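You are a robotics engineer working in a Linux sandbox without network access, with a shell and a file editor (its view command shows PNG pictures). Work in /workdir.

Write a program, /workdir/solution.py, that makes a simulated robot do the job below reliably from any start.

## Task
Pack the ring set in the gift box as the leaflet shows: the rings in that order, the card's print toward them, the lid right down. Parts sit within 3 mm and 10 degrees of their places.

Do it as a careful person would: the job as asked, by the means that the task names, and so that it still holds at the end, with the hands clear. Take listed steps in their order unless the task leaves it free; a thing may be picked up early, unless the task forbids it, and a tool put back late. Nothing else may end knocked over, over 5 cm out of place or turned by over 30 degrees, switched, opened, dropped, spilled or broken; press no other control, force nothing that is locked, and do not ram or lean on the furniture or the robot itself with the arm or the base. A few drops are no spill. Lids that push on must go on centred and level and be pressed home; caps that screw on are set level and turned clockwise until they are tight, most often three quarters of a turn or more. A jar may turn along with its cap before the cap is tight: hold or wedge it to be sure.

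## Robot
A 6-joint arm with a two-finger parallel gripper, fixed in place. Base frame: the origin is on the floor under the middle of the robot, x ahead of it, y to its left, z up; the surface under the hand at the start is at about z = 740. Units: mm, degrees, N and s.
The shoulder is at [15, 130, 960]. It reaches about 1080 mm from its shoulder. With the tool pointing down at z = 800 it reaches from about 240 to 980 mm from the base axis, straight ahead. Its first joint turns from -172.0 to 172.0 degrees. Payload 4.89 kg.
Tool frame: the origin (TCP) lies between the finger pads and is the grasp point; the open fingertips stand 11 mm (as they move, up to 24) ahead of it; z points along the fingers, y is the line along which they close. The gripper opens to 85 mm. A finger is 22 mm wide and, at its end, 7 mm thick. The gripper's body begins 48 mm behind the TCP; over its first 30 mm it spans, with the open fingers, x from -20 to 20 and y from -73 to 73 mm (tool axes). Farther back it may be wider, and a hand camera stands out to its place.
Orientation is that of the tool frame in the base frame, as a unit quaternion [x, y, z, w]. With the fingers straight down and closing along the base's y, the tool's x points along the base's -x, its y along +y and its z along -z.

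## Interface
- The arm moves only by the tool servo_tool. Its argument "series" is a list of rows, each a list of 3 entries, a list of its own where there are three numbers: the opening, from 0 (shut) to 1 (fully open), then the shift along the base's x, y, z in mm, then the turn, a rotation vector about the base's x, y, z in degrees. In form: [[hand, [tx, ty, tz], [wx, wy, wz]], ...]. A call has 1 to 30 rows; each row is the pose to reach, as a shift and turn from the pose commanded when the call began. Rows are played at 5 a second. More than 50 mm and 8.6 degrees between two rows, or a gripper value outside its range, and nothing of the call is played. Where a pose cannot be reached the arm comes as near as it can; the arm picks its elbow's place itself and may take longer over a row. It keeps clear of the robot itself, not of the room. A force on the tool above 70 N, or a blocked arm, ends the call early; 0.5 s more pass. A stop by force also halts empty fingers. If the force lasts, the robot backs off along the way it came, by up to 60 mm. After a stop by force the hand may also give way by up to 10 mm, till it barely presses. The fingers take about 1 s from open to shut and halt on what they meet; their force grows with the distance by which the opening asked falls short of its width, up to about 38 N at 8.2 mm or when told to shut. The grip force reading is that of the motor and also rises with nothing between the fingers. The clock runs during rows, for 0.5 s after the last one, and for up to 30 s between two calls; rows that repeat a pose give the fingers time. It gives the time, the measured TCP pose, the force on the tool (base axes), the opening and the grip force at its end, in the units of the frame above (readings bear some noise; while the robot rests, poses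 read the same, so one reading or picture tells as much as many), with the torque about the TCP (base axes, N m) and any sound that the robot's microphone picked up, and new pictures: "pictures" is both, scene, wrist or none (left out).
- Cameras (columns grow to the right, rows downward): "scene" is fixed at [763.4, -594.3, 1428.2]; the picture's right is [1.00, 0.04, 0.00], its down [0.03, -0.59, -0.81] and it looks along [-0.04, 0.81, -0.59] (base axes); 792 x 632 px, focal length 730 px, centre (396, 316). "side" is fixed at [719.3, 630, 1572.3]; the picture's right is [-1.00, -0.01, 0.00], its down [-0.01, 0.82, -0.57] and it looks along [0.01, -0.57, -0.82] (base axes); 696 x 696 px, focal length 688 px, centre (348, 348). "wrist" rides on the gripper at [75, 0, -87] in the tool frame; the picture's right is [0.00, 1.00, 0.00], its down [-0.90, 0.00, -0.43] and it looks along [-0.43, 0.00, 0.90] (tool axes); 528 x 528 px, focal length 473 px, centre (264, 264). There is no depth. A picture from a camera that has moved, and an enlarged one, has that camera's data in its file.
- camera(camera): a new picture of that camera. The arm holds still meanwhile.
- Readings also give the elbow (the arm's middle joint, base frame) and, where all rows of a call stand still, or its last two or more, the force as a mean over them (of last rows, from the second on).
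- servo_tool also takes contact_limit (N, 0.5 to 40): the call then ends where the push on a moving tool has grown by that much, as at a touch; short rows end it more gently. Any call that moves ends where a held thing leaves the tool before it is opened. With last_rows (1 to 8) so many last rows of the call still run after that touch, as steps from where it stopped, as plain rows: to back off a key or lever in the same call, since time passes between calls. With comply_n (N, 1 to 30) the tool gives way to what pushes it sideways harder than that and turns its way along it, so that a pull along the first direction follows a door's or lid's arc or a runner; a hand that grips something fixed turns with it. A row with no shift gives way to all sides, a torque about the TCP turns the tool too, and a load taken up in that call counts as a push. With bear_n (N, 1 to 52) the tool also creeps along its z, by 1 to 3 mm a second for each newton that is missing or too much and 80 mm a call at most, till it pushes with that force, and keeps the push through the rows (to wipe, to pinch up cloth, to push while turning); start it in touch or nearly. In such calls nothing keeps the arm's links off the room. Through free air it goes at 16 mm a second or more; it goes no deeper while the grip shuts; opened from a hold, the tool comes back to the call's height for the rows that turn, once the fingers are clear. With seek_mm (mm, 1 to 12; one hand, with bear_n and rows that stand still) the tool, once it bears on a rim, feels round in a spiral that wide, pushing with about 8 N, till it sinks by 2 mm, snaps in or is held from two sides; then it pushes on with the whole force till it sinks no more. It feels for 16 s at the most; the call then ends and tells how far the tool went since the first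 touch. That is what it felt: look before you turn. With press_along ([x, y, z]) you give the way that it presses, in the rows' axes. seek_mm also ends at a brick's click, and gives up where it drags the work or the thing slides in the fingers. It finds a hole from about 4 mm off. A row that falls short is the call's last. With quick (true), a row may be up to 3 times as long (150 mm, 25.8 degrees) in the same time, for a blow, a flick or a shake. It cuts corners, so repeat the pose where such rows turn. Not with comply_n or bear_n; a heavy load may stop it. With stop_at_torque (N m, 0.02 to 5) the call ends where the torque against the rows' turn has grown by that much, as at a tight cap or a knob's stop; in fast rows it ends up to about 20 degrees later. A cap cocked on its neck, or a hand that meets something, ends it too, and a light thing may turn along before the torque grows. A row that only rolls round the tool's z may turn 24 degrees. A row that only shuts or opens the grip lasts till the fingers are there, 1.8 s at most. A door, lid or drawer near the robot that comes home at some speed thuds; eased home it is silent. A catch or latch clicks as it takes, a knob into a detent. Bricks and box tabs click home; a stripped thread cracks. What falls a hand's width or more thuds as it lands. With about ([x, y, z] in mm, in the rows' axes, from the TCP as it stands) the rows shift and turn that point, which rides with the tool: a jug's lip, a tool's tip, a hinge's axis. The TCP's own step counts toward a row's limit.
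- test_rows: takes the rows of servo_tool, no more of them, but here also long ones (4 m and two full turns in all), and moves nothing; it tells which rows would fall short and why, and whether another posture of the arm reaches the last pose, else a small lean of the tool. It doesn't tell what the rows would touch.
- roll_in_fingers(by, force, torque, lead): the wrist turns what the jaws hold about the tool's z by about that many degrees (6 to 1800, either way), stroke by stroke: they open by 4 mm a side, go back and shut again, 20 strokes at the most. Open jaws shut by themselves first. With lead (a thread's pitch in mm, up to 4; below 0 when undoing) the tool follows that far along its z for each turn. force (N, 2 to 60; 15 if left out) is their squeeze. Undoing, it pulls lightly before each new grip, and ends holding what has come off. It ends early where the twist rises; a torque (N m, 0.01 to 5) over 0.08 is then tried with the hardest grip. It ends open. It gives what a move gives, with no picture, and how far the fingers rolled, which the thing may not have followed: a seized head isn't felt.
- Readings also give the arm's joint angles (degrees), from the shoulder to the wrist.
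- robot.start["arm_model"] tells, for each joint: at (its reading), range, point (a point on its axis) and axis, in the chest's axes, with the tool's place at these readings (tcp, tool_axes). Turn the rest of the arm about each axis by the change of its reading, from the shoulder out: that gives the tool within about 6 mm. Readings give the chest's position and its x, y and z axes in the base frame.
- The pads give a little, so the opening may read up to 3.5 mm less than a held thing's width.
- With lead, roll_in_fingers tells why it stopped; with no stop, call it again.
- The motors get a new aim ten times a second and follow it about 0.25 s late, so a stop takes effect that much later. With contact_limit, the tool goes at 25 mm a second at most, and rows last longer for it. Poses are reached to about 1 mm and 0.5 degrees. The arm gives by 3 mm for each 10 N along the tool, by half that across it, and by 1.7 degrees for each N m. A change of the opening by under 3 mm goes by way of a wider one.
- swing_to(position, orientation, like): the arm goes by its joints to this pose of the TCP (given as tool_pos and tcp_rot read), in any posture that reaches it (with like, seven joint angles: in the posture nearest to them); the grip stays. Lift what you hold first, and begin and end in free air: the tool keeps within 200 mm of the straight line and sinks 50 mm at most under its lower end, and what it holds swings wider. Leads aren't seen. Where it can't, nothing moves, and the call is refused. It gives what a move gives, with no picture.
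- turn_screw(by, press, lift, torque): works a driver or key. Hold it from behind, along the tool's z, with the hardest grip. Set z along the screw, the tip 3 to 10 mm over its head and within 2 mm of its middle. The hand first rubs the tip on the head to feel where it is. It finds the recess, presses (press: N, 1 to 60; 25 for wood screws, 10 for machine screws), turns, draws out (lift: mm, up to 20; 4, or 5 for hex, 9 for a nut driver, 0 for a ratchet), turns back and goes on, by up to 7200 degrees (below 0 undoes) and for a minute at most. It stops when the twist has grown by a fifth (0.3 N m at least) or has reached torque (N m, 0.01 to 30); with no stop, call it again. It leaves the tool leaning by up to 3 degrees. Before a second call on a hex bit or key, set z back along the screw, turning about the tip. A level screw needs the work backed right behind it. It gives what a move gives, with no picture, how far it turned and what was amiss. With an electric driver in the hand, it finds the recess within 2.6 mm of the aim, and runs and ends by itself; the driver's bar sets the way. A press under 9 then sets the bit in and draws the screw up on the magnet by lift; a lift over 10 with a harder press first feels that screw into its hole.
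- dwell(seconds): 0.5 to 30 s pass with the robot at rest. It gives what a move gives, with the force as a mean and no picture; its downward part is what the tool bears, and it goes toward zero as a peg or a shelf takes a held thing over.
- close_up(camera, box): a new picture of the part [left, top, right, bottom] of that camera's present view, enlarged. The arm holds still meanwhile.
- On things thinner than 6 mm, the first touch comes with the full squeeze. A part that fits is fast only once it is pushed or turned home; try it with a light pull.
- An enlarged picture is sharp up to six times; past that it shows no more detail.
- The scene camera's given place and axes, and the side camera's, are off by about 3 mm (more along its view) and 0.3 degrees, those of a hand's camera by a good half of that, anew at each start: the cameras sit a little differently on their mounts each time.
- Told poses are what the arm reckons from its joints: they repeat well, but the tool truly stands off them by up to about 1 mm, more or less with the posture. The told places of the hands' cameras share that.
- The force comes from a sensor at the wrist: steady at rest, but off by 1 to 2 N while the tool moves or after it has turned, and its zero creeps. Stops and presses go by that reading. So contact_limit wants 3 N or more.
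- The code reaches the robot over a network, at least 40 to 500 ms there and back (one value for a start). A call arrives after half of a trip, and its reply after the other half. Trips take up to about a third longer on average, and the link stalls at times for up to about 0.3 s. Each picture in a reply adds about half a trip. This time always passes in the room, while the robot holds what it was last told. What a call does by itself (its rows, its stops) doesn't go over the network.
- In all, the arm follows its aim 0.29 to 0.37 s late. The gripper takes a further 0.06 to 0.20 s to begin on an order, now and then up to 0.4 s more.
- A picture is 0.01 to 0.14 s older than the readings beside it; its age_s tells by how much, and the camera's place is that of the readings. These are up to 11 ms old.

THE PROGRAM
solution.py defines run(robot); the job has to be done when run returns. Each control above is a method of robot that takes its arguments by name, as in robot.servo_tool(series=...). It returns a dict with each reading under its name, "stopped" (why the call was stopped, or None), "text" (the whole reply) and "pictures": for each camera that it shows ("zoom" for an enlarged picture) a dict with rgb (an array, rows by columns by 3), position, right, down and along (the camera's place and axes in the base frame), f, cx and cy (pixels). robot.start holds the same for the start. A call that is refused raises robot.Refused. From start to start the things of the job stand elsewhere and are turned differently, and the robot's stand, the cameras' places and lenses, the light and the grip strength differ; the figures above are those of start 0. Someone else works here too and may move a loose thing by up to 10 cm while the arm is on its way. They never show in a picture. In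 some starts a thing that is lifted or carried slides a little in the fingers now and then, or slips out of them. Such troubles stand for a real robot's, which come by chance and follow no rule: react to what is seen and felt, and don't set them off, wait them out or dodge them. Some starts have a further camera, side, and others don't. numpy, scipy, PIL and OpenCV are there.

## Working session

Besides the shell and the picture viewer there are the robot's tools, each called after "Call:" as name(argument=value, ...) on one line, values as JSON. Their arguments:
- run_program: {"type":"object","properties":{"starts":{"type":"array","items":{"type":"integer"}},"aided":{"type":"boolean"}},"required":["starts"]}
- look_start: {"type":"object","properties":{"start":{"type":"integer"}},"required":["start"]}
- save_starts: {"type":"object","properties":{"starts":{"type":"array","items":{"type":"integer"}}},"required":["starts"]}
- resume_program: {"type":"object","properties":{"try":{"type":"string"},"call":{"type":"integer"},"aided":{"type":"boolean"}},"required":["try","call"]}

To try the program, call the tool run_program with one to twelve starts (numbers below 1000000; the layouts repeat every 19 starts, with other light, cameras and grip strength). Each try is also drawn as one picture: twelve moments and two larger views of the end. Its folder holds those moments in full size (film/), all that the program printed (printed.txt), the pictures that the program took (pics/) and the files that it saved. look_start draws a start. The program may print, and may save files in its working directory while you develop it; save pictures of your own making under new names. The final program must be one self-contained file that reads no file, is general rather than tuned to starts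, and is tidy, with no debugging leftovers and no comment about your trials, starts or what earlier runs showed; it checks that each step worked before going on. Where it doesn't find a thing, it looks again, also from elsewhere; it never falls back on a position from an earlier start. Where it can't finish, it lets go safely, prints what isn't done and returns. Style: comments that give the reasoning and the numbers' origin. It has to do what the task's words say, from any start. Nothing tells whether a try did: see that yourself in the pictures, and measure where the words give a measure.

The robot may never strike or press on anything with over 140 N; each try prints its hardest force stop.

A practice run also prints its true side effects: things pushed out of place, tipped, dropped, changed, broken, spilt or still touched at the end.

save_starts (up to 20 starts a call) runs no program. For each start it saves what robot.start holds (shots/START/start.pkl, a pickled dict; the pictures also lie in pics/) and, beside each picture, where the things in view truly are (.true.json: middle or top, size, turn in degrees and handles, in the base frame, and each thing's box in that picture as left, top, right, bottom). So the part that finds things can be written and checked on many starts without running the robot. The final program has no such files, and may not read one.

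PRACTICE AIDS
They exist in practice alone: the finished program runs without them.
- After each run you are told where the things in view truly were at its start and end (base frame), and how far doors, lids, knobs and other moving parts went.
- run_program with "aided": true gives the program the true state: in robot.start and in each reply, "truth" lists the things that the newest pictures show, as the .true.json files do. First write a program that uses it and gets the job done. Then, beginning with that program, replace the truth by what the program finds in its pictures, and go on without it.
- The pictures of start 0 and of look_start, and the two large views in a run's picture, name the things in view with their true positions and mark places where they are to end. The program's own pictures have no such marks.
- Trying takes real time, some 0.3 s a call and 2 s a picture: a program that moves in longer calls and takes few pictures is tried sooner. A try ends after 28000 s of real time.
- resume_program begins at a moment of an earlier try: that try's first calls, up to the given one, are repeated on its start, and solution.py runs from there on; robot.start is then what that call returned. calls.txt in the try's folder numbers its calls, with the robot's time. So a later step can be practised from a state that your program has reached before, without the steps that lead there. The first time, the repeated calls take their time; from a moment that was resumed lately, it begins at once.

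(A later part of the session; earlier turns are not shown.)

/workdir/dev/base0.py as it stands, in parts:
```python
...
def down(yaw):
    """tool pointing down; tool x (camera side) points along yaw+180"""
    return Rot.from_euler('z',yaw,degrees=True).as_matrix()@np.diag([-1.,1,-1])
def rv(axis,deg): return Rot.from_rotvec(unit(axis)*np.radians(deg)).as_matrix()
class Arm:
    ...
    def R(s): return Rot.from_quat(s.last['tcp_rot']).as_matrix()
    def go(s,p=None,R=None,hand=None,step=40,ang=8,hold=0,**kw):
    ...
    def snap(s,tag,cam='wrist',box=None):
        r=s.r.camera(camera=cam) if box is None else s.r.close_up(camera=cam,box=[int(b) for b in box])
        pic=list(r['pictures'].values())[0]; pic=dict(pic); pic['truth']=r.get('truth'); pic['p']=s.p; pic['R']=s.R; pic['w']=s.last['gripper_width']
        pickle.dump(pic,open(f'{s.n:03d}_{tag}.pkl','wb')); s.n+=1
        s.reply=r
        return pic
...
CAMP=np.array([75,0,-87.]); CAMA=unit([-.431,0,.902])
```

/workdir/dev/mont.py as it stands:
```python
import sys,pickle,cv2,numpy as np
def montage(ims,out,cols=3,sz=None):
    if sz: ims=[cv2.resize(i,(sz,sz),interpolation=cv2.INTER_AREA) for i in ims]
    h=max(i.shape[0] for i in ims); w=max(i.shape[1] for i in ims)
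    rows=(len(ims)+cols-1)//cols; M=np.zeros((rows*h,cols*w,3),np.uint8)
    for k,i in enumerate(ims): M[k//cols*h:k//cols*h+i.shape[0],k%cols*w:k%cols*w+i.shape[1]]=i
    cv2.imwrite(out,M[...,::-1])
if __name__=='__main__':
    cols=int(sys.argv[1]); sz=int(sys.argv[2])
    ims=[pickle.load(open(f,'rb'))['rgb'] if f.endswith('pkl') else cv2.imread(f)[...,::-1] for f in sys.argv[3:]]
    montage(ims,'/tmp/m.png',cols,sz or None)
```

Call:
run_program(starts=[0], aided=true)

```text
start 0: the program ran to its end; ended at 63 s after 48 calls; force stops 0; side effects: none; picture: runs/003_start0/film.png
truly, at the start (base frame, mm): ring pad middle [663.0, 325.0, 763.0], turned -81.0 degrees; green stone ring middle [673.0, 59.0, 753.0], turned -134.0 degrees; orange stone ring middle [587.0, 220.0, 750.0], turned -40.0 degrees; purple stone ring middle [720.0, 178.0, 766.0], turned -86.0 degrees; teal stone ring middle [610.0, 149.0, 744.0], turned -40.0 degrees; care card middle [856.0, 8.0, 771.0], turned -45.0 degrees; clear lid middle [1015.0, -16.0, 768.0], turned 11.0 degrees; pink stone ring middle [662.0, 202.0, 772.0], turned -45.0 degrees
truly, at the end (base frame, mm): ring pad middle [663.0, 325.0, 763.0], turned -81.0 degrees; green stone ring middle [673.0, 59.0, 753.0], turned -134.0 degrees; orange stone ring middle [587.0, 220.0, 750.0], turned -40.0 degrees; purple stone ring middle [720.0, 178.0, 766.0], turned -86.0 degrees; teal stone ring middle [610.0, 149.0, 744.0], turned -40.0 degrees; care card middle [856.0, 8.0, 771.0], turned -45.0 degrees; clear lid middle [1015.0, -16.0, 768.0], turned 11.0 degrees; pink stone ring middle [662.0, 202.0, 772.0], turned -45.0 degrees; ring packing board middle [803.0, 153.0, 754.0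], turned -45.0 degrees; blue gift box middle [832.0, 181.0, 760.0], turned -45.0 degrees
chest axes', 'truth', 'pictures'])
{'stopped': None, 'text': 'would fall short: row 1, 2 (row 1: joint 3 at its end (1 is at the shoulder); short by 51.0 mm and 0.0 degrees; no clear posture reaches the last pose from here)', 'would fall short': 'row 1, 2 (row 1: joint 3 at its end (1 is at the shoulder); short by 51.0 mm and 0.0 degrees; no clear posture reaches the last pose from here)', 'truth': [{'name': 'ring pad', 'centre': [663.0, 325.0, 763.0], 'size': [107.0, 48.0, 22.0], 'yaw': -81.0, 'tilt': 0, 'foot_top_z': [752.0, 774.0]}, {'name': 'green stone ring', 'centre': [673.0, 59.0, 753.0], 'size': [21.0, 11.0, 27.0], 'yaw': -134.0, 'tilt': 173, 'foot_top_z': [738.0, 768.0]}, {'name': 'orange stone ring', 'centre': [587.0, 220.0, 750.0], 'size': [21.0, 11.0, 27.0], 'yaw': -40.0, 'tilt': 49, 'foot_top_z': [737.0, 764.0]}, {'name': 'purple stone ring', 'centre': [720.0, 178.0, 766.0], 'size': [21.0, 11.0, 27.0], 'yaw': -86.0, 'tilt': 0, 'foot_top_z': [752.0, 779.0]}, {'name': 'teal stone ring', 'centre': [610.0, 149.0, 744.0], 'size': [21.0, 11.0, 27.0], 'yaw': -40.0, 'tilt': 81, 'foot_top_z': [736.0, 752.0]}, {'name': 'care card', 'centre': [856.0, 8.0, 771.0], 'size': [60.0, 1.0, 32.0], 'yaw': -45.0, 'tilt': 0, 'foot_top_z': [755.0, 787.0]}, {'name': 'clear lid', 'centre': [1015.0, -16.0, 768.0], 'size': [114.0, 55.0, 37.0], 'yaw': 11.0, 'tilt': 10, 'foot_top_z': [740.0, 795.0]}, {'name': 'ring packing board', 'centre': [803.0, 153.0, 754.0], 'size': [500.0, 200.0, 28.0], 'yaw': -45.0, 'tilt': 0, 'foot_top_z': [740.0, 768.0]}, {'name': 'blue gift box', 'centre': [832.0, 181.0, 760.0], 'size': [114.0, 55.0, 16.0], 'yaw': -45.0, 'tilt': 0, 'foot_top_z': [752.0, 768.0]}, {'name':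 'pink stone ring', 'centre': [662.0, 202.0, 772.0], 'size': [21.0, 11.0, 27.0], 'yaw': -45.0, 'tilt': 0, 'foot_top_z': [758.0, 785.0]}, {'name': 'ring set leaflet', 'centre': [988.0, 403.0, 873.0], 'size': [420.0, 193.0, 265.0], 'yaw': -45.0, 'tilt': 0, 'foot_top_z': [740.0, 1005.0]}], 'pictures': {}}
85 t 49.5 [701.6, -11.1, 983.4] [0.635, 0.708, -0.206, 0.229] F [-4.0, -1.0, -0.9] T [-0.01, -0.45, 0.31] w 85.2 0.2 None
60 t 53.7 [701.6, -11.1, 983.4] [0.635, 0.708, -0.206, 0.229] F [-4.1, -1.2, -0.7] T [0.03, -0.47, 0.33] w 60.3 0.0 None
30 t 57.8 [701.6, -11.1, 983.4] [0.635, 0.708, -0.206, 0.229] F [-4.3, -1.3, -0.4] T [0.07, -0.48, 0.34] w 30.3 0.1 None
12 t 61.8 [701.6, -11.1, 983.4] [0.635, 0.708, -0.206, 0.229] F [-4.4, -0.7, -0.6] T [-0.02, -0.49, 0.35] w 12.3 0.1 None
```

```bash
cd /workdir; d=$(ls -d runs/* | tail -1); cut -c1-700 $d/printed.txt | head -45; python3 dev/mont.py 3 0 $d/*hand*.pkl $d/*_w[0-9]*.pkl; python3 -c "
import cv2; i=cv2.imread('/tmp/m.png'); print(i.shape); cv2.imwrite('/tmp/m.png',cv2.resize(i,(1584,1056),interpolation=cv2.INTER_AREA))"
```

```text
(0, 0, 0) (0, 0, 0) 1 err [-0.2  0.4  0.4] [ 0.   -0.11 -0.  ] [0.0, 0.0, 0.3] 4.6
(0, 0, 0) (0, 0, 0) 1 err [-0.2  0.4  0.4] [ 0.   -0.11 -0.  ] [-0.3, 0.0, 0.2] 5.8
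(0.3, 0, 0) (0, 0, 0) 1 err [0.4 0.4 0.2] [ 0.   -0.11 -0.  ] [-0.1, 0.0, 0.2] 7.1
(0.3, 0, 0) (0, 0, 0) 1 err [0.1 0.4 0.3] [ 0.   -0.11 -0.  ] [-0.2, 0.0, -0.2] 8.3
(0.3, 0, 0) (0, 0, 0) 1 err [-0.2  0.4  0.3] [ 0.   -0.11 -0.  ] [-0.1, 0.0, -0.1] 9.4
(-0.3, 0, 0) (0, 0, 0) 1 err [0.1 0.4 0.3] [ 0.   -0.11 -0.  ] [0.1, 0.1, 0.1] 10.6
(-0.3, 0, 0) (0, 0, 0) 1 err [0.4 0.4 0.3] [ 0.   -0.11 -0.  ] [-0.2, -0.1, -0.2] 11.8
(-0.3, 0, 0) (0, 0, 0) 1 err [0.7 0.4 0.3] [ 0.   -0.11 -0.  ] [-0.1, -0.1, -0.2] 13.1
(0, 0.3, 0) (0, 0, 0) 1 err [0.7 0.1 0.3] [ 0.   -0.11 -0.  ] [-0.1, -0.2, -0.2] 14.3
(0, 0.3, 0) (0, 0, 0) 1 err [ 0.7 -0.2  0.3] [ 0.   -0.11 -0.  ] [-0.1, -0.1, -0.5] 15.5
(0, -0.3, 0) (0, 0, 0) 1 err [0.7 0.1 0.3] [ 0.   -0.11 -0.  ] [-0.2, -0.1, -0.2] 16.7
(0, -0.3, 0) (0, 0, 0) 1 err [0.7 0.4 0.3] [ 0.   -0.11 -0.  ] [0.2, -0.3, -0.2] 17.9
(0, 0, -1) (0, 0, 0) 1 err [ 0.7  0.4 -0.2] [ 0.   -0.11 -0.  ] [0.1, 0.0, 0.1] 19.1
(0, 0, -1) (0, 0, 0) 1 err [0.6 0.6 0. ] [ 0.   -0.11 -0.  ] [0.0, 0.1, 0.0] 20.4
(0, 0, -5) (0, 0, 0) 1 err [-0.1  0.4  0.1] [ 0.   -0.11 -0.  ] [0.3, 0.0, 0.4] 21.5
(0, 0, -10) (0, 0, 0) 1 err [-0.1  0.6  0.3] [ 0.   -0.11 -0.  ] [-0.2, -0.1, 0.5] 22.7
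(0, 0, 0) (0, 0, 0) 1 err [-0.1  0.6  0.4] [ 0.   -0.11 -0.  ] [0.4, -0.3, 0.2] 23.9
(0, 0, 17) (0, 0, 0) 1 err [-0.3  0.5  0. ] [ 0.   -0.11 -0.  ] [0.1, 0.0, -0.3] 25.1
(0, 0, 0) (0, 0, 0) 1 err [-0.1  0.4  0. ] [ 0.   -0.11 -0.  ] [0.0, -0.2, -0.3] 26.4
(30, 0, 0) (0, 0, 0) 1 err [-0.2  0.7 -0.1] [0. 0. 0.] [-0.5, 0.0, -0.4] 27.6
(0, 0, 0) (0, 0, 0) 1 err [-0.3  0.5  0. ] [ 0.   -0.11 -0.  ] [-0.3, 0.1, -0.4] 28.8
(-30, 0, 0) (0, 0, 0) 1 err [0.1 0.3 0.3] [-0.   -0.23 -0.  ] [0.1, 0.3, 0.0] 30.0
(0, 30, 0) (0, 0, 0) 1 err [0.4 0.2 0.5] [-0.11 -0.11 -0.11] [-0.4, -0.5, -0.1] 31.2
(0, -30, 0) (0, 0, 0) 1 err [0.1 0.3 0.4] [ 0.11 -0.11 -0.  ] [0.1, 0.1, -0.3] 32.5
(0, 0, 0) (0, 0, 0.5) 1 err [0.  0.3 0.3] [ 0.   -0.12 -0.04] [0.4, 0.3, 0.1] 33.7
(0, 0, 0) (0, 0, 0.5) 1 err [0.  0.3 0.3] [ 0.   -0.12  0.03] [0.2, 0.2, -0.2] 34.9
(0, 0, 0) (0, 0, -1) 1 err [0.  0.2 0.3] [ 0.   -0.11 -0.  ] [0.0, 0.4, -0.3] 36.1
(0, 0, 0) (0, 0.5, 0) 1 err [0.1 0.2 0.3] [-0.   -0.16  0.  ] [0.2, 0.5, -0.6] 37.4
(0, 0, 0) (0, -0.5, 0) 1 err [-0.1  0.3  0.2] [ 0.   -0.11 -0.  ] [0.0, 0.1, -0.1] 38.6
time: 38.6
tool_pos: [779.9, 60.1, 850.0]
tcp_rot: [0.0, 1.0, 0.001, 0.001]
force: [0.0, 0.1, -0.1]
wrist_torque: [-0.02, 0.0, -0.03]
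gripper_width: 85.2
finger_force: 0.1
joint angles: [-6.0, 39.5, 0.0, 80.6, 120.1, 89.9, -5.9]
elbow: [328.8, -21.0, 1288.1]
joints allow a turn about the tool's z of: [180.0, -170.0]
chest position: [0.1, 0.1, 960.1]
chest axes: [[1.0, 0.0, 0.0], [0.0, 1.0, 0.0], [0.0, 0.0, 1.0]]
dict_keys(['stopped', 'text', 'time', 'tool_pos', 'tcp_rot', 'force', 'wrist_torque', 'gripper_width', 'finger_force', 'joint angles', 'elbow', "joints allow a turn about the tool's z of", 'chest position', 'chest axes', 'truth', 'pictures'])
{'stopped': None, 'text': 'would fall short: row 1, 2 (row 1: joint 3 at its end (1 is at the shoulder); short by 51.0 mm and 0.0 degrees; no clear posture reaches the last pose from here)', 'would fall short': 'row 1, 2 (row 1: joint 3 at its end (1 is at the shoulder); short by 51.0 mm and 0.0 degrees; no clear posture reaches the last pose from here)', 'truth': [{'name': 'ring pad', 'centre': [663.0, 325.0, 763.0], 'size': [107.0, 48.0, 22.0], 'yaw': -81.0, 'tilt': 0, 'foot_top_z': [752.0, 774.0]}, {'name': 'green stone ring', 'centre': [673.0, 59.0, 753.0], 'size': [21.0, 11.0, 27.0], 'yaw': -134.0, 'tilt': 173, 'foot_top_z': [738.0, 768.0]}, {'name': 'orange stone ring', 'centre': [587.
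85 t 49.5 [701.6, -11.1, 983.4] [0.635, 0.708, -0.206, 0.229] F [-4.0, -1.0, -0.9] T [-0.01, -0.45, 0.31] w 85.2 0.2 None
60 t 53.7 [701.6, -11.1, 983.4] [0.635, 0.708, -0.206, 0.229] F [-4.1, -1.2, -0.7] T [0.03, -0.47, 0.33] w 60.3 0.0 None
(1264, 2376, 3)
```

View /tmp/m.png

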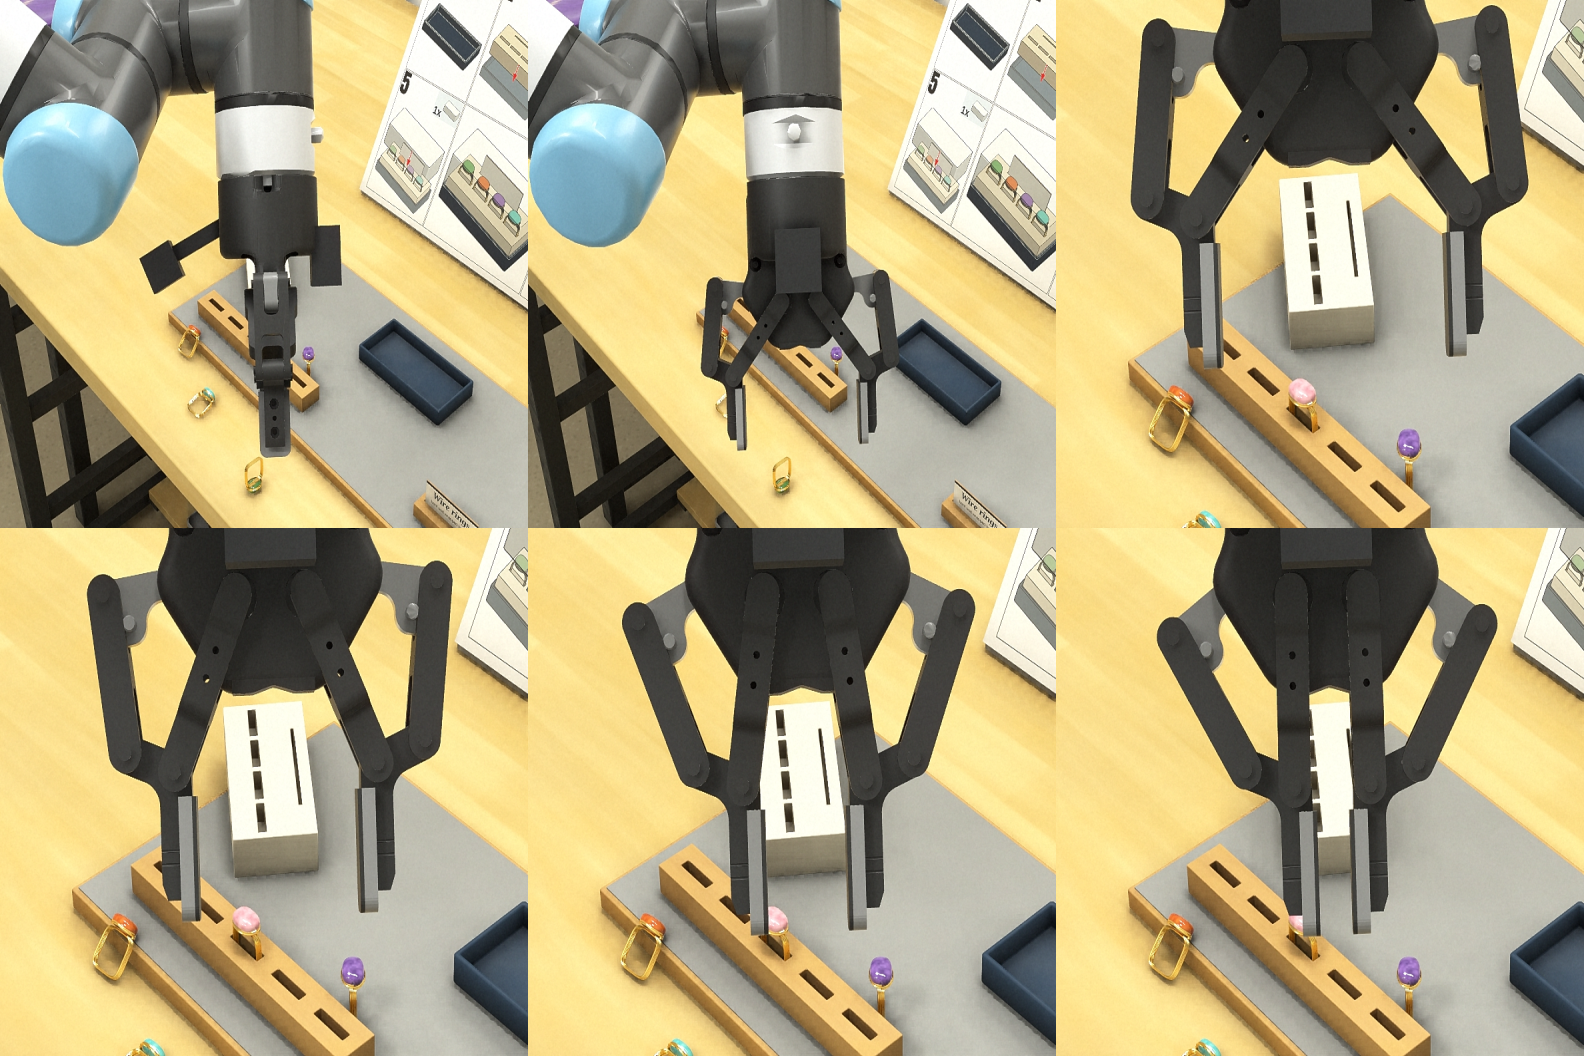

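```bash
cd /workdir; cat dev/base0.py > solution.py; cat >> solution.py <<'E'
def run(robot):
    a=Arm(robot); T={t['name']:t for t in robot.start['truth']}
    def view(tag,P,R,dist,size,full=False):
        P=np.array(P,float)
        p=P-R@(CAMP+CAMA*dist)
        a.go(p,R,hold=2); h=size/2*473/dist
        if full: a.snap(tag+'F')
        return a.snap(tag,box=np.clip([264-h,264-h,264+h,264+h],0,528))
    P=np.array(T['ring pad']['centre'])+[0,0,11]
    z=view('pad',P,down(0),180,130,True)
    box=[220,200,308,288]
    g=lambda z: np.float32(z['rgb'].mean(2))
    z0=a.snap('s',box=box); p0=a.p; cmd=np.zeros(3)
    for d in [(0,0,0),(.3,0,0),(.3,0,0),(.3,0,0),(.3,0,0),(-.3,0,0),(-.3,0,0),(-.3,0,0),(-.3,0,0),(0,.3,0),(0,.3,0),(0,.3,0),(0,.3,0),(0,-.3,0),(0,-.3,0),(0,-.3,0),(0,-.3,0),(0,2,0),(0,-2,0),(2,0,0),(-2,0,0)]:
        a.last=robot.servo_tool(series=[[a.hand,list(d),[0,0,0]]]*2); cmd+=d
        z=a.snap('s',box=box); W=np.eye(2,3,dtype=np.float32)
        W[:,2]=cv2.phaseCorrelate(g(z0),g(z))[0]
        cv2.findTransformECC(g(z0),g(z),W,cv2.MOTION_TRANSLATION)
        k=180/z['f']
        print('cmd',cmd.round(2),'read',(a.p-p0).round(2),'cam',(z['position']-z0['position']).round(2),'along',((z['along']-z0['along'])*180).round(2),'seen',np.round([-W[1,2]*k/.902,-W[0,2]*k],2))
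    print(a.reply.keys())
    for yaw in (-150,-90,-45,45,90,150): view('pad',P,down(yaw),180,130)
    view('pad',P,down(0),300,130,True)
    view('pad',P,down(0),150,130)
    for yaw in (0,60,-60):
      for t in (25,-25): view('pad',P,down(yaw)@rv([0,1,0],t),180,130)
    for t in (25,-25): view('pad',P,down(0)@rv([1,0,0],t),190,130)
    B=[725,75,768]
    for yaw in (-135,-45,0,45,135): view('box',B,down(yaw),180,140)
    for w in (85,70,55,40,25,12,0):
        a.go(hand=w,hold=4); a.snap(f'fing{w}'); 
        if w<=40: a.snap(f'fingz{w}',box=[134,268,394,528])
    a.go(hand=85)
    L=T['clear lid']
    for yaw in (-82,-40,8,50,98): view('lid',L['centre'],down(yaw),200,150)
    for yaw in (-135,-90,-45,0,45,90): view('card',T['care card']['centre'],down(yaw),190,100)
    for n in ('green','orange','purple','teal'):
        t=T[n+' stone ring']; y=(t['yaw']+45)%90-45
        for yaw,tl in ((y-90,0),(y,0),(y,25),(y,-40),(y+90,-40),(y+45,0)): view(n,t['centre'],down(yaw)@rv([0,1,0],tl),200,42)
E
```

```text
(no output)
```

Call:
run_program(starts=[8], aided=true)

```text
start 8: the program ran to its end; ended at 239 s after 178 calls; force stops 0; side effects: none; picture: runs/004_start8/film.png
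truly, at the start (base frame, mm): ring pad middle [585.0, 210.0, 763.0], turned -125.0 degrees; green stone ring middle [474.0, -3.0, 744.0], turned 163.0 degrees; orange stone ring middle [420.0, 99.0, 744.0], turned -147.0 degrees; purple stone ring middle [600.0, 107.0, 766.0], turned 8.0 degrees; teal stone ring middle [472.0, 165.0, 766.0], turned 28.0 degrees; care card middle [750.0, -98.0, 771.0], turned -45.0 degrees; clear lid middle [832.0, -5.0, 770.0], turned -172.0 degrees; pink stone ring middle [556.0, 96.0, 772.0], turned -45.0 degrees; ring packing board middle [697.0, 47.0, 754.0], turned -45.0 degrees; blue gift box middle [725.0, 75.0, 760.0], turned -45.0 degrees
truly, at the end (base frame, mm): ring pad middle [585.0, 210.0, 763.0], turned -125.0 degrees; green stone ring middle [474.0, -3.0, 744.0], turned 163.0 degrees; orange stone ring middle [425.0, 162.0, 744.0], turned -82.0 degrees; purple stone ring middle [600.0, 107.0, 766.0], turned 8.0 degrees; teal stone ring middle [472.0, 165.0, 766.0], turned 28.0 degrees; care card middle [750.0, -98.0, 771.0], turned -45.0 degrees; clear lid middle [832.0, -5.0, 770.0], turned -172.0 degrees; pink stone ring middle [556.0, 96.0, 772.0], turned -45.0 degrees; ring packing board middle [697.0, 47.0, 754.0], turned -45.0 degrees; blue gift box middle [725.0, 75.0, 760.0], turned -45.0 degrees
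cmd [0. 0. 0.] read [ 0.1 -0.2  0.1] cam [0. 0. 0.] along [-0.02 -0.02  0.  ] seen [-0.02 -0.01]
cmd [0.3 0.  0. ] read [ 1.2 -0.4  0.5] cam [ 0.8  0.2 -0.1] along [ 0.   -0.02  0.02] seen [1.04 0.08]
cmd [0.6 0.  0. ] read [ 1.2 -0.4  0.5] cam [ 0.8  0.2 -0.1] along [ 0.02 -0.02  0.02] seen [1.06 0.07]
cmd [0.9 0.  0. ] read [ 1.2 -0.4  0.5] cam [ 0.8  0.2 -0.1] along [ 0.02 -0.02  0.02] seen [1.02 0.08]
cmd [1.2 0.  0. ] read [ 1.2 -0.4  0.5] cam [ 0.8  0.2 -0.1] along [ 0.02 -0.02  0.02] seen [1.06 0.08]
cmd [0.9 0.  0. ] read [ 1.2 -0.4  0.5] cam [ 0.8  0.2 -0.1] along [ 0.02 -0.02  0.02] seen [1.03 0.07]
cmd [0.6 0.  0. ] read [ 1.2 -0.4  0.5] cam [ 0.8  0.2 -0.1] along [ 0.02 -0.02  0.02] seen [1.05 0.08]
cmd [0.3 0.  0. ] read [ 1.2 -0.4  0.5] cam [ 0.8  0.2 -0.1] along [ 0.02 -0.02  0.02] seen [1.03 0.07]
cmd [-0.  0.  0.] read [ 1.2 -0.4  0.5] cam [ 0.8  0.2 -0.1] along [ 0.02 -0.02  0.02] seen [1.05 0.08]
cmd [-0.   0.3  0. ] read [ 1.2 -0.4  0.5] cam [ 0.8  0.2 -0.1] along [ 0.02 -0.02  0.02] seen [1.03 0.08]
cmd [-0.   0.6  0. ] read [ 1.2 -0.4  0.5] cam [ 0.8  0.2 -0.1] along [ 0.02 -0.02  0.02] seen [1.05 0.07]
cmd [-0.   0.9  0. ] read [0.4 0.4 0.4] cam [ 0.2  0.7 -0.2] along [ 0.   -0.07  0.  ] seen [0.1  0.69]
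cmd [-0.   1.2  0. ] read [0.4 0.4 0.3] cam [ 0.2  0.7 -0.2] along [ 0.   -0.07  0.  ] seen [0.09 0.7 ]
cmd [-0.   0.9  0. ] read [0.4 0.4 0.3] cam [ 0.2  0.7 -0.2] along [ 0.   -0.07  0.  ] seen [0.09 0.72]
cmd [-0.   0.6  0. ] read [0.4 0.4 0.3] cam [ 0.2  0.7 -0.2] along [ 0.   -0.07  0.  ] seen [0.09 0.7 ]
cmd [-0.   0.3  0. ] read [0.4 0.4 0.3] cam [ 0.2  0.8 -0.2] along [ 0.   -0.07  0.  ] seen [0.09 0.72]
cmd [-0. -0.  0.] read [ 0.4 -0.7  0.5] cam [ 0.2 -0.2 -0.4] along [-0.02 -0.04  0.  ] seen [ 0.2  -0.32]
cmd [-0.  2.  0.] read [0.1 1.3 0.1] cam [-0.1  2.  -0.4] along [0.   0.   0.02] seen [-0.04  1.77]
cmd [-0.  0.  0.] read [ 0.6 -0.8  0.3] cam [ 0.1 -0.3 -0.3] along [-0.04  0.    0.  ] seen [ 0.21 -0.34]
cmd [2. 0. 0.] read [ 2.8 -0.6  0.5] cam [ 2.2  0.  -0.4] along [0.02 0.02 0.02] seen [ 2.33 -0.13]
cmd [0. 0. 0.] read [ 0.5 -0.7  0.3] cam [ 0.1  0.  -0.3] along [-0.04 -0.07  0.  ] seen [ 0.2  -0.31]
dict_keys(['stopped', 'text', '6.00 times; it has an f, cx and cy of its own', 'truth', 'pictures'])
```

```bash
cd /workdir; d=$(ls -d runs/* | tail -1); cut -c1-200 $d/printed.txt | head -8
```

```text
cmd [0. 0. 0.] read [ 0.1 -0.2  0.1] cam [0. 0. 0.] along [-0.02 -0.02  0.  ] seen [-0.02 -0.01]
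cmd [0.3 0.  0. ] read [ 1.2 -0.4  0.5] cam [ 0.8  0.2 -0.1] along [ 0.   -0.02  0.02] seen [1.04 0.08]
cmd [0.6 0.  0. ] read [ 1.2 -0.4  0.5] cam [ 0.8  0.2 -0.1] along [ 0.02 -0.02  0.02] seen [1.06 0.07]
cmd [0.9 0.  0. ] read [ 1.2 -0.4  0.5] cam [ 0.8  0.2 -0.1] along [ 0.02 -0.02  0.02] seen [1.02 0.08]
cmd [1.2 0.  0. ] read [ 1.2 -0.4  0.5] cam [ 0.8  0.2 -0.1] along [ 0.02 -0.02  0.02] seen [1.06 0.08]
cmd [0.9 0.  0. ] read [ 1.2 -0.4  0.5] cam [ 0.8  0.2 -0.1] along [ 0.02 -0.02  0.02] seen [1.03 0.07]
cmd [0.6 0.  0. ] read [ 1.2 -0.4  0.5] cam [ 0.8  0.2 -0.1] along [ 0.02 -0.02  0.02] seen [1.05 0.08]
cmd [0.3 0.  0. ] read [ 1.2 -0.4  0.5] cam [ 0.8  0.2 -0.1] along [ 0.02 -0.02  0.02] seen [1.03 0.07]
```

```bash
cd /workdir; d=runs/004_start8; python3 dev/mont.py 3 0 $d/*fing55.pkl $d/*fingz25.pkl $d/*fingz12.pkl $(ls $d/*lid.pkl | head -3)
```

```text
(no output)
```

View /tmp/m.png

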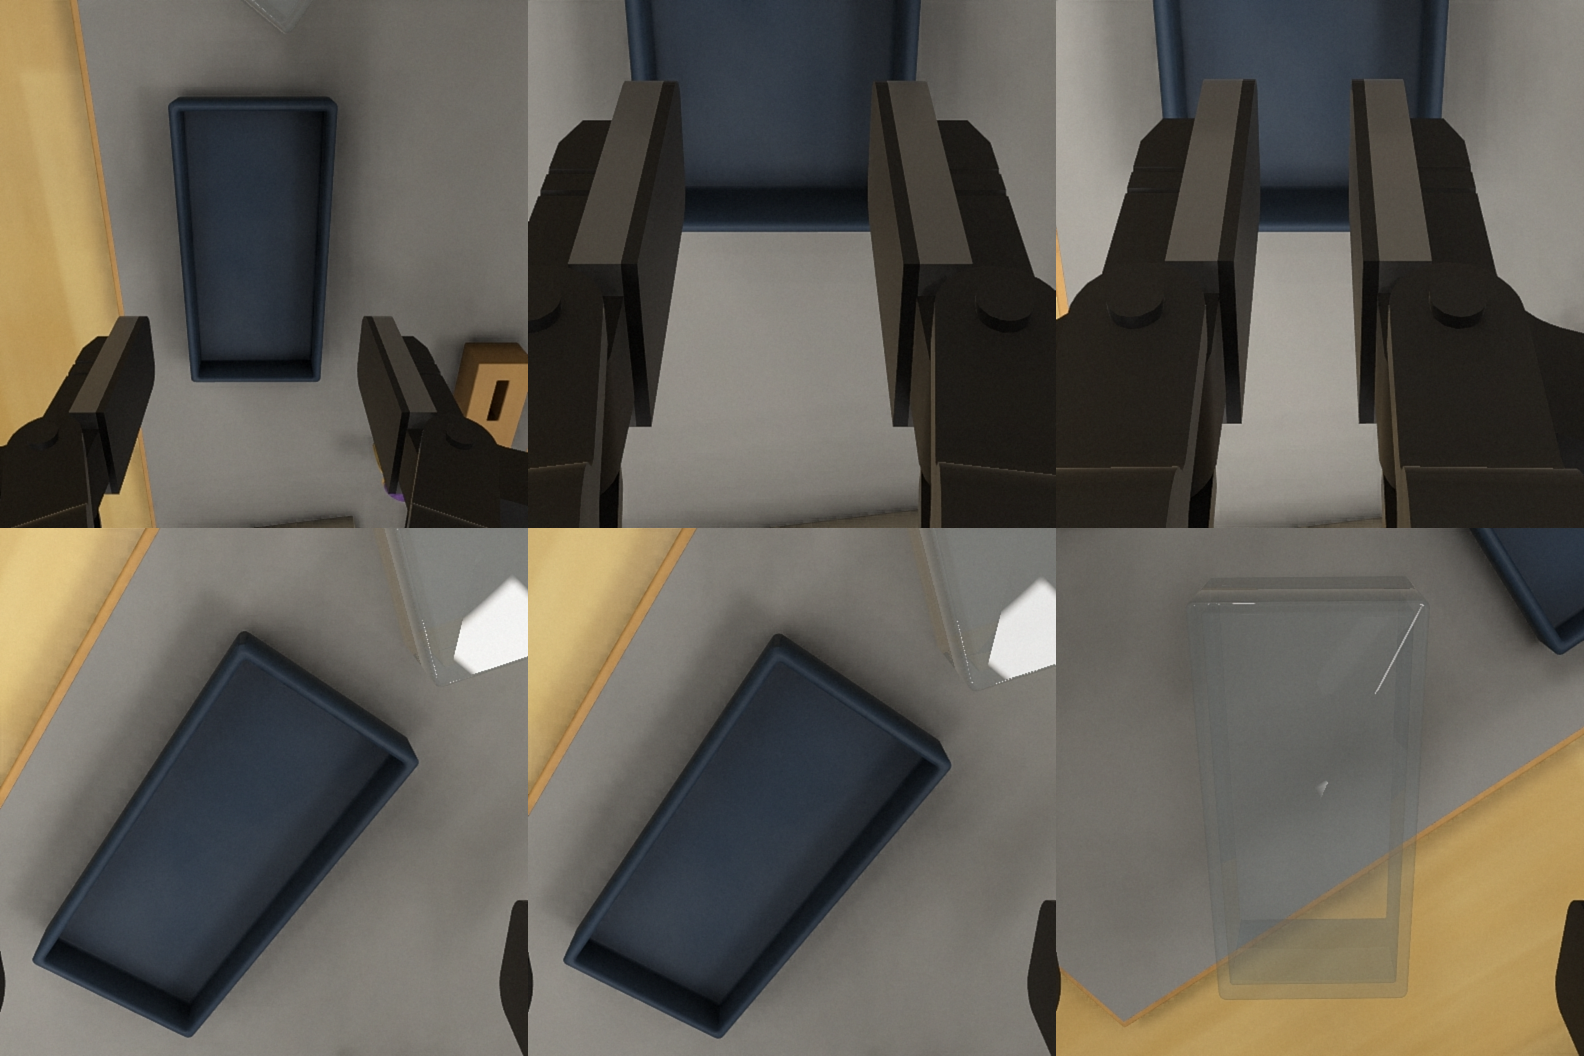

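```bash
cd /workdir; cat > dev/meas.py <<'E'
import sys,glob,pickle,numpy as np,cv2
from scipy.spatial.transform import Rotation as Rot
from scipy.optimize import least_squares
np.set_printoptions(precision=3,suppress=True,linewidth=170)
def load(f):
    c=pickle.load(open(f,'rb'))
    M=np.stack([c['right'],c['down'],c['along']],1); u,_,v=np.linalg.svd(M); c['M']=u@v
    c['img']=cv2.GaussianBlur(np.float32(c['rgb']),(0,0),.7); return c
def rot(w): return Rot.from_rotvec(w,degrees=True).as_matrix()
def pix(c,Q): return np.stack([c['cx']-.5+c['f']*Q[:,0]/Q[:,2],c['cy']-.5+c['f']*Q[:,1]/Q[:,2]],1)
def segs(S,n=12,m=.1):
    S=np.array(S,float); t=np.linspace(m,1-m,n)[None,:,None]
    P=S[:,:1]*(1-t)+S[:,1:]*t; T=np.repeat(S[:,1:]-S[:,:1],n,1)
    T=T.reshape(-1,3); return P.reshape(-1,3),T/np.linalg.norm(T,axis=1)[:,None]
def rect(cx,cy,z,a,b):
    p=[(cx-a/2,cy-b/2,z),(cx+a/2,cy-b/2,z),(cx+a/2,cy+b/2,z),(cx-a/2,cy+b/2,z)]
    return [(p[i],p[(i+1)%4]) for i in range(4)]
def measure(c,Q,Q2,r):
    p=pix(c,Q); t=pix(c,Q2)-p; t/=np.linalg.norm(t,axis=1)[:,None]; n=np.stack([-t[:,1],t[:,0]],1)
    s=np.arange(-r-1,r+1.01,.5)
    g=sum(cv2.remap(c['img'],*np.float32((p+k*t)[:,None]+n[:,None]*s[None,:,None]).transpose(2,0,1),cv2.INTER_LINEAR,borderMode=cv2.BORDER_REPLICATE) for k in (-2,-1,0,1,2))/5
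    d=np.linalg.norm(g[:,2:]-g[:,:-2],axis=2); s=s[1:-1]
    k=np.clip((d*np.exp(-.5*(s/r)**2)).argmax(1),1,len(s)-2); i=np.arange(len(k))
    for _ in range(3): k=np.clip(k+np.where(d[i,k+1]>d[i,k],1,np.where(d[i,k-1]>d[i,k],-1,0)),1,len(s)-2)
    a,b,e=d[i,k-1],d[i,k],d[i,k+1]; off=s[k]+np.clip(.25*(a-e)/(a-2*b+e-1e-6),-.5,.5)
    return p+n*off[:,None],n,b
def fit(fn,x,views,radii,fs=.3,prior=None):
    for r in radii:
        M=[measure(c,*fn(x,i),r) for i,c in enumerate(views)]
        def res(x):
            o=[((pix(c,fn(x,i)[0])-M[i][0])*M[i][1]).sum(1) for i,c in enumerate(views)]
            return np.concatenate(o+([prior(x)] if prior else []))
        s=least_squares(res,x,loss='cauchy',f_scale=max(fs,r/8),max_nfev=12); x=s.x
    return x,s.fun
def draw(c,Q,sc=2):
    im=cv2.resize(c['rgb'],None,fx=sc,fy=sc,interpolation=cv2.INTER_CUBIC)
    for p in pix(c,Q): cv2.circle(im,tuple(np.int32(np.round(((p+.5)*sc-.5)*16))),16,(255,0,0),-1,cv2.LINE_AA,4)
    return im
E
cat > dev/m_pad.py <<'E'
from meas import *
from mont import montage
V=[load(f) for f in sorted(glob.glob('../runs/004_start8/*pad.pkl'))]
def model(d):
    L,W,pitch,sl,sw,sy,cl,cw,cy=d
    S=rect(0,0,0,L,W)
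    for k in range(4): S+=rect((k-1.5)*pitch,sy,0,sl,sw)
    S+=rect(0,cy,0,cl,cw)
    return segs(S,10,.15)
d0=np.array([107,48,25.5,21.8,4.2,-8,61.5,1.8,15.5])
for c in V[:6]: print(c['R'].T@(c['position']-c['p']),Rot.from_matrix(c['R'].T@c['M']).as_rotvec(degrees=True))
X=[]
R0=rot([0,0,-125]); p0=np.array([585,210,774.])
def cam(c,x,d):
    P,T=model(d); R=rot(x[3:6])@R0
    f=lambda P:(P@R.T+p0+x[:3]-c['position'])@c['M']
    return f(P),f(P+T*.1)
for c in V:
    x,r=fit(lambda x,i:cam(c,x,np.r_[107,x[6:]]),np.r_[np.zeros(6),d0[1:]],[c],[14,10,6,4,3,2],prior=lambda x:np.r_[x[:6]*.05,(x[6:]-d0[1:])*.3])
    print(x,np.median(abs(r))); X.append(x)
d=np.r_[107,np.median(X,0)[6:]]; print(d)
def fn(x,i):
    c=V[i]; P,T=model(d*(1+x[12]/100)); R=rot(x[3:6])@R0
    f=lambda P:((P@R.T+p0+x[:3]-c['position'])@c['M']-x[6:9])@rot(x[9:12])*[1,1,1+x[13]/100]
    return f(P),f(P+T*.1)
for pr in (lambda x:x[12:]*0,lambda x:x[13:]*1e3):
  x,r=fit(fn,np.zeros(14),V,[14,10,8,6,4,4],fs=100,prior=pr); print(x+np.r_[p0,np.zeros(11)],np.median(abs(r)))
for i,c in enumerate(V):
    def f2(y,_):
        a,b=fn(x,i); return a+y,b+y
    y,r=fit(f2,np.zeros(3),[c],[4,3,2]); print(i,y,np.median(abs(r)).round(2))
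E
cd dev; time python3 m_pad.py
```

```text
[ 74.2  -0.4 -87.4] [-20.029 -19.997  88.413]
[ 75.598   0.459 -86.708] [-19.93 -19.99  88.38]
[ 74.923   0.217 -87.094] [-20.009 -19.907  88.431]
[ 74.52    0.475 -86.785] [-19.975 -19.994  88.462]
[ 74.933  -0.647 -86.638] [-20.061 -19.905  88.371]
[ 74.977  -0.477 -87.107] [-19.982 -20.028  88.399]
[ 3.604 -0.795 -4.579  0.688 -0.075  0.427 50.201 26.482 26.504  0.    -9.931 60.478  0.001 15.584] 0.09092329213375724
[ 0.59   2.525  1.759 -0.708 -0.907  0.228 48.086 25.513 22.068  4.951 -6.994 62.182  0.    17.077] 0.053493443900076314
[-1.816  1.097  1.753 -0.083  0.029  0.234 48.032 25.53  22.107  4.872 -7.03  62.056  2.177 16.043] 0.05985454222924398
[-1.867 -0.808  1.821  0.249  0.173  0.294 48.218 25.532 22.137  4.887 -7.085 62.034  0.003 14.967] 0.056331878407239286
[ 1.272 -2.449  1.598  0.255 -0.051  0.251 48.018 25.497 21.936 -0.    -9.469 61.879  0.001 14.984] 0.058794411154586654
[ 2.812 -1.251  1.729  0.163 -0.435  0.174 47.924 25.507 21.86   0.    -9.509 61.606 -0.    14.969] 0.04587714510546684
[-1.025  1.468 -4.468 -1.221 -0.484  0.657 50.167 26.711 26.775  5.181 -7.279 60.873  2.099 16.826] 0.12894541075680116
[ -2.105  -1.844   7.063   9.417  12.152   0.638  54.869  24.665  24.672   0.001 -11.477  61.637   0.001  16.587] 0.06055798298041785
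[ -0.967  -1.302   5.224   3.24    6.047  -0.092  49.637  24.736  24.766   0.    -10.294  59.829   0.002  15.063] 0.08645731781139732
[ 0.478 -2.077  2.058  0.058 -0.184  0.294 47.977 25.515 21.769 -0.    -9.473 61.862  0.001 14.968] 0.08127841857116007
[ 3.767 -0.983 -2.646  0.351  0.397  0.251 50.367 26.351 26.354  0.    -9.998 60.891  0.003 15.539] 0.05197216083518144
[ 2.148 -1.385  2.009 -0.103 -0.203  0.273 47.958 25.507 21.801 -0.    -9.481 62.022  2.095 16.017] 0.10538760319636391
[ 1.661 -2.385  0.438  0.455 -0.407  0.141 48.266 25.521 21.818  0.    -9.604 61.653  0.    15.07 ] 0.05662640313895349
[-1.336 -1.182  2.213  0.13  -0.033  0.25  47.983 25.528 22.12   4.892 -7.017 62.052  2.07  16.004] 0.06547238135274826
[-2.278  0.759  0.945  0.054  0.219  0.158 48.507 25.53  22.103  4.91  -7.149 62.049  2.319 16.15 ] 0.07055797597980429
[-0.812 -0.993  2.494 -0.157 -0.455  0.312 47.964 25.582 21.992  0.    -9.428 62.077  0.    14.878] 0.07165209663575292
[-1.607 -3.991  4.535  3.922  5.106  0.281 48.185 24.761 24.78   4.849 -7.419 60.83   0.001 14.762] 0.0947485274401533
[107.     48.185  25.521  22.107   0.     -9.469  61.862   0.001  15.539]
[585.453 209.991 773.298   0.324   0.157   0.1     2.062   0.03    2.827  -0.011   0.031   0.181  -0.676  -0.594] 0.5087553425000354
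[585.452 209.997 773.313   0.307   0.139   0.126   2.076   0.029   2.763  -0.01    0.031   0.154  -0.073  -0.   ] 0.5063787172199394
0 [-0.038  0.194 -0.463] 0.13
1 [ 0.075 -0.216 -0.046] 0.26
2 [-0.134  0.167 -0.158] 0.15
3 [ 0.032  0.105 -0.244] 0.17
4 [-0.13   0.027  0.05 ] 0.23
5 [-0.195  0.012 -0.206] 0.14
6 [ 0.028  0.023 -0.379] 0.33
7 [-0.067  0.064 -0.436] 0.12
8 [-0.113  0.1   -0.362] 0.13
9 [0.179 0.152 0.22 ] 0.16
10 [-0.047 -0.063 -0.588] 0.13
11 [ 0.028 -0.215 -0.066] 0.39
12 [ 0.006  0.054 -0.256] 0.11
13 [ 0.141  0.15  -0.124] 0.19
14 [ 0.088 -0.04  -0.404] 0.18
15 [-0.029 -0.019 -0.302] 0.17
16 [ 0.092  0.215 -0.324] 0.15
real	0m4.387s
user	0m6.321s
sys	0m0.160s
```

```bash
cd /workdir/dev; sed -i 's/^d=np.r_\[107,np.median.*/d=np.array([107,48,25.5,22.1,4.9,-7,62.05,2.1,16])/; s/^for c in V:$/for c in []:/; s/^for c in V\[:6\].*//; s/fit(fn,np.zeros(14),V,\[14,10,8,6,4,4\],fs=100/fit(fn,np.r_[.4,0,-.5,0,0,0,2,0,2.7,np.zeros(5)],V,[6,4,4,3],fs=1/' m_pad.py; python3 m_pad.py | head -12; d=../runs/004_start8; python3 mont.py 4 396 $(ls $d/*green.pkl)  $(ls $d/*purple.pkl)
```

```text
[585.523 209.959 773.279  -0.007  -0.205   0.122   2.04   -0.      3.017  -0.012   0.042   0.149  -0.548  -0.559] 0.3114521108815872
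[585.52  209.962 773.295  -0.025  -0.218   0.144   2.055  -0.003   2.995  -0.012   0.041   0.125   0.005  -0.   ] 0.31543260452662086
0 [-0.008  0.109 -0.137] 0.08
1 [ 0.011 -0.172  0.185] 0.14
2 [-0.169  0.07   0.081] 0.1
3 [-0.041  0.035  0.038] 0.08
4 [-0.046 -0.028  0.282] 0.1
5 [-0.098  0.025  0.106] 0.12
6 [-0.019  0.1   -0.017] 0.17
7 [-0.025 -0.012 -0.06 ] 0.06
8 [-0.085  0.009 -0.008] 0.12
9 [0.149 0.006 0.134] 0.09
```

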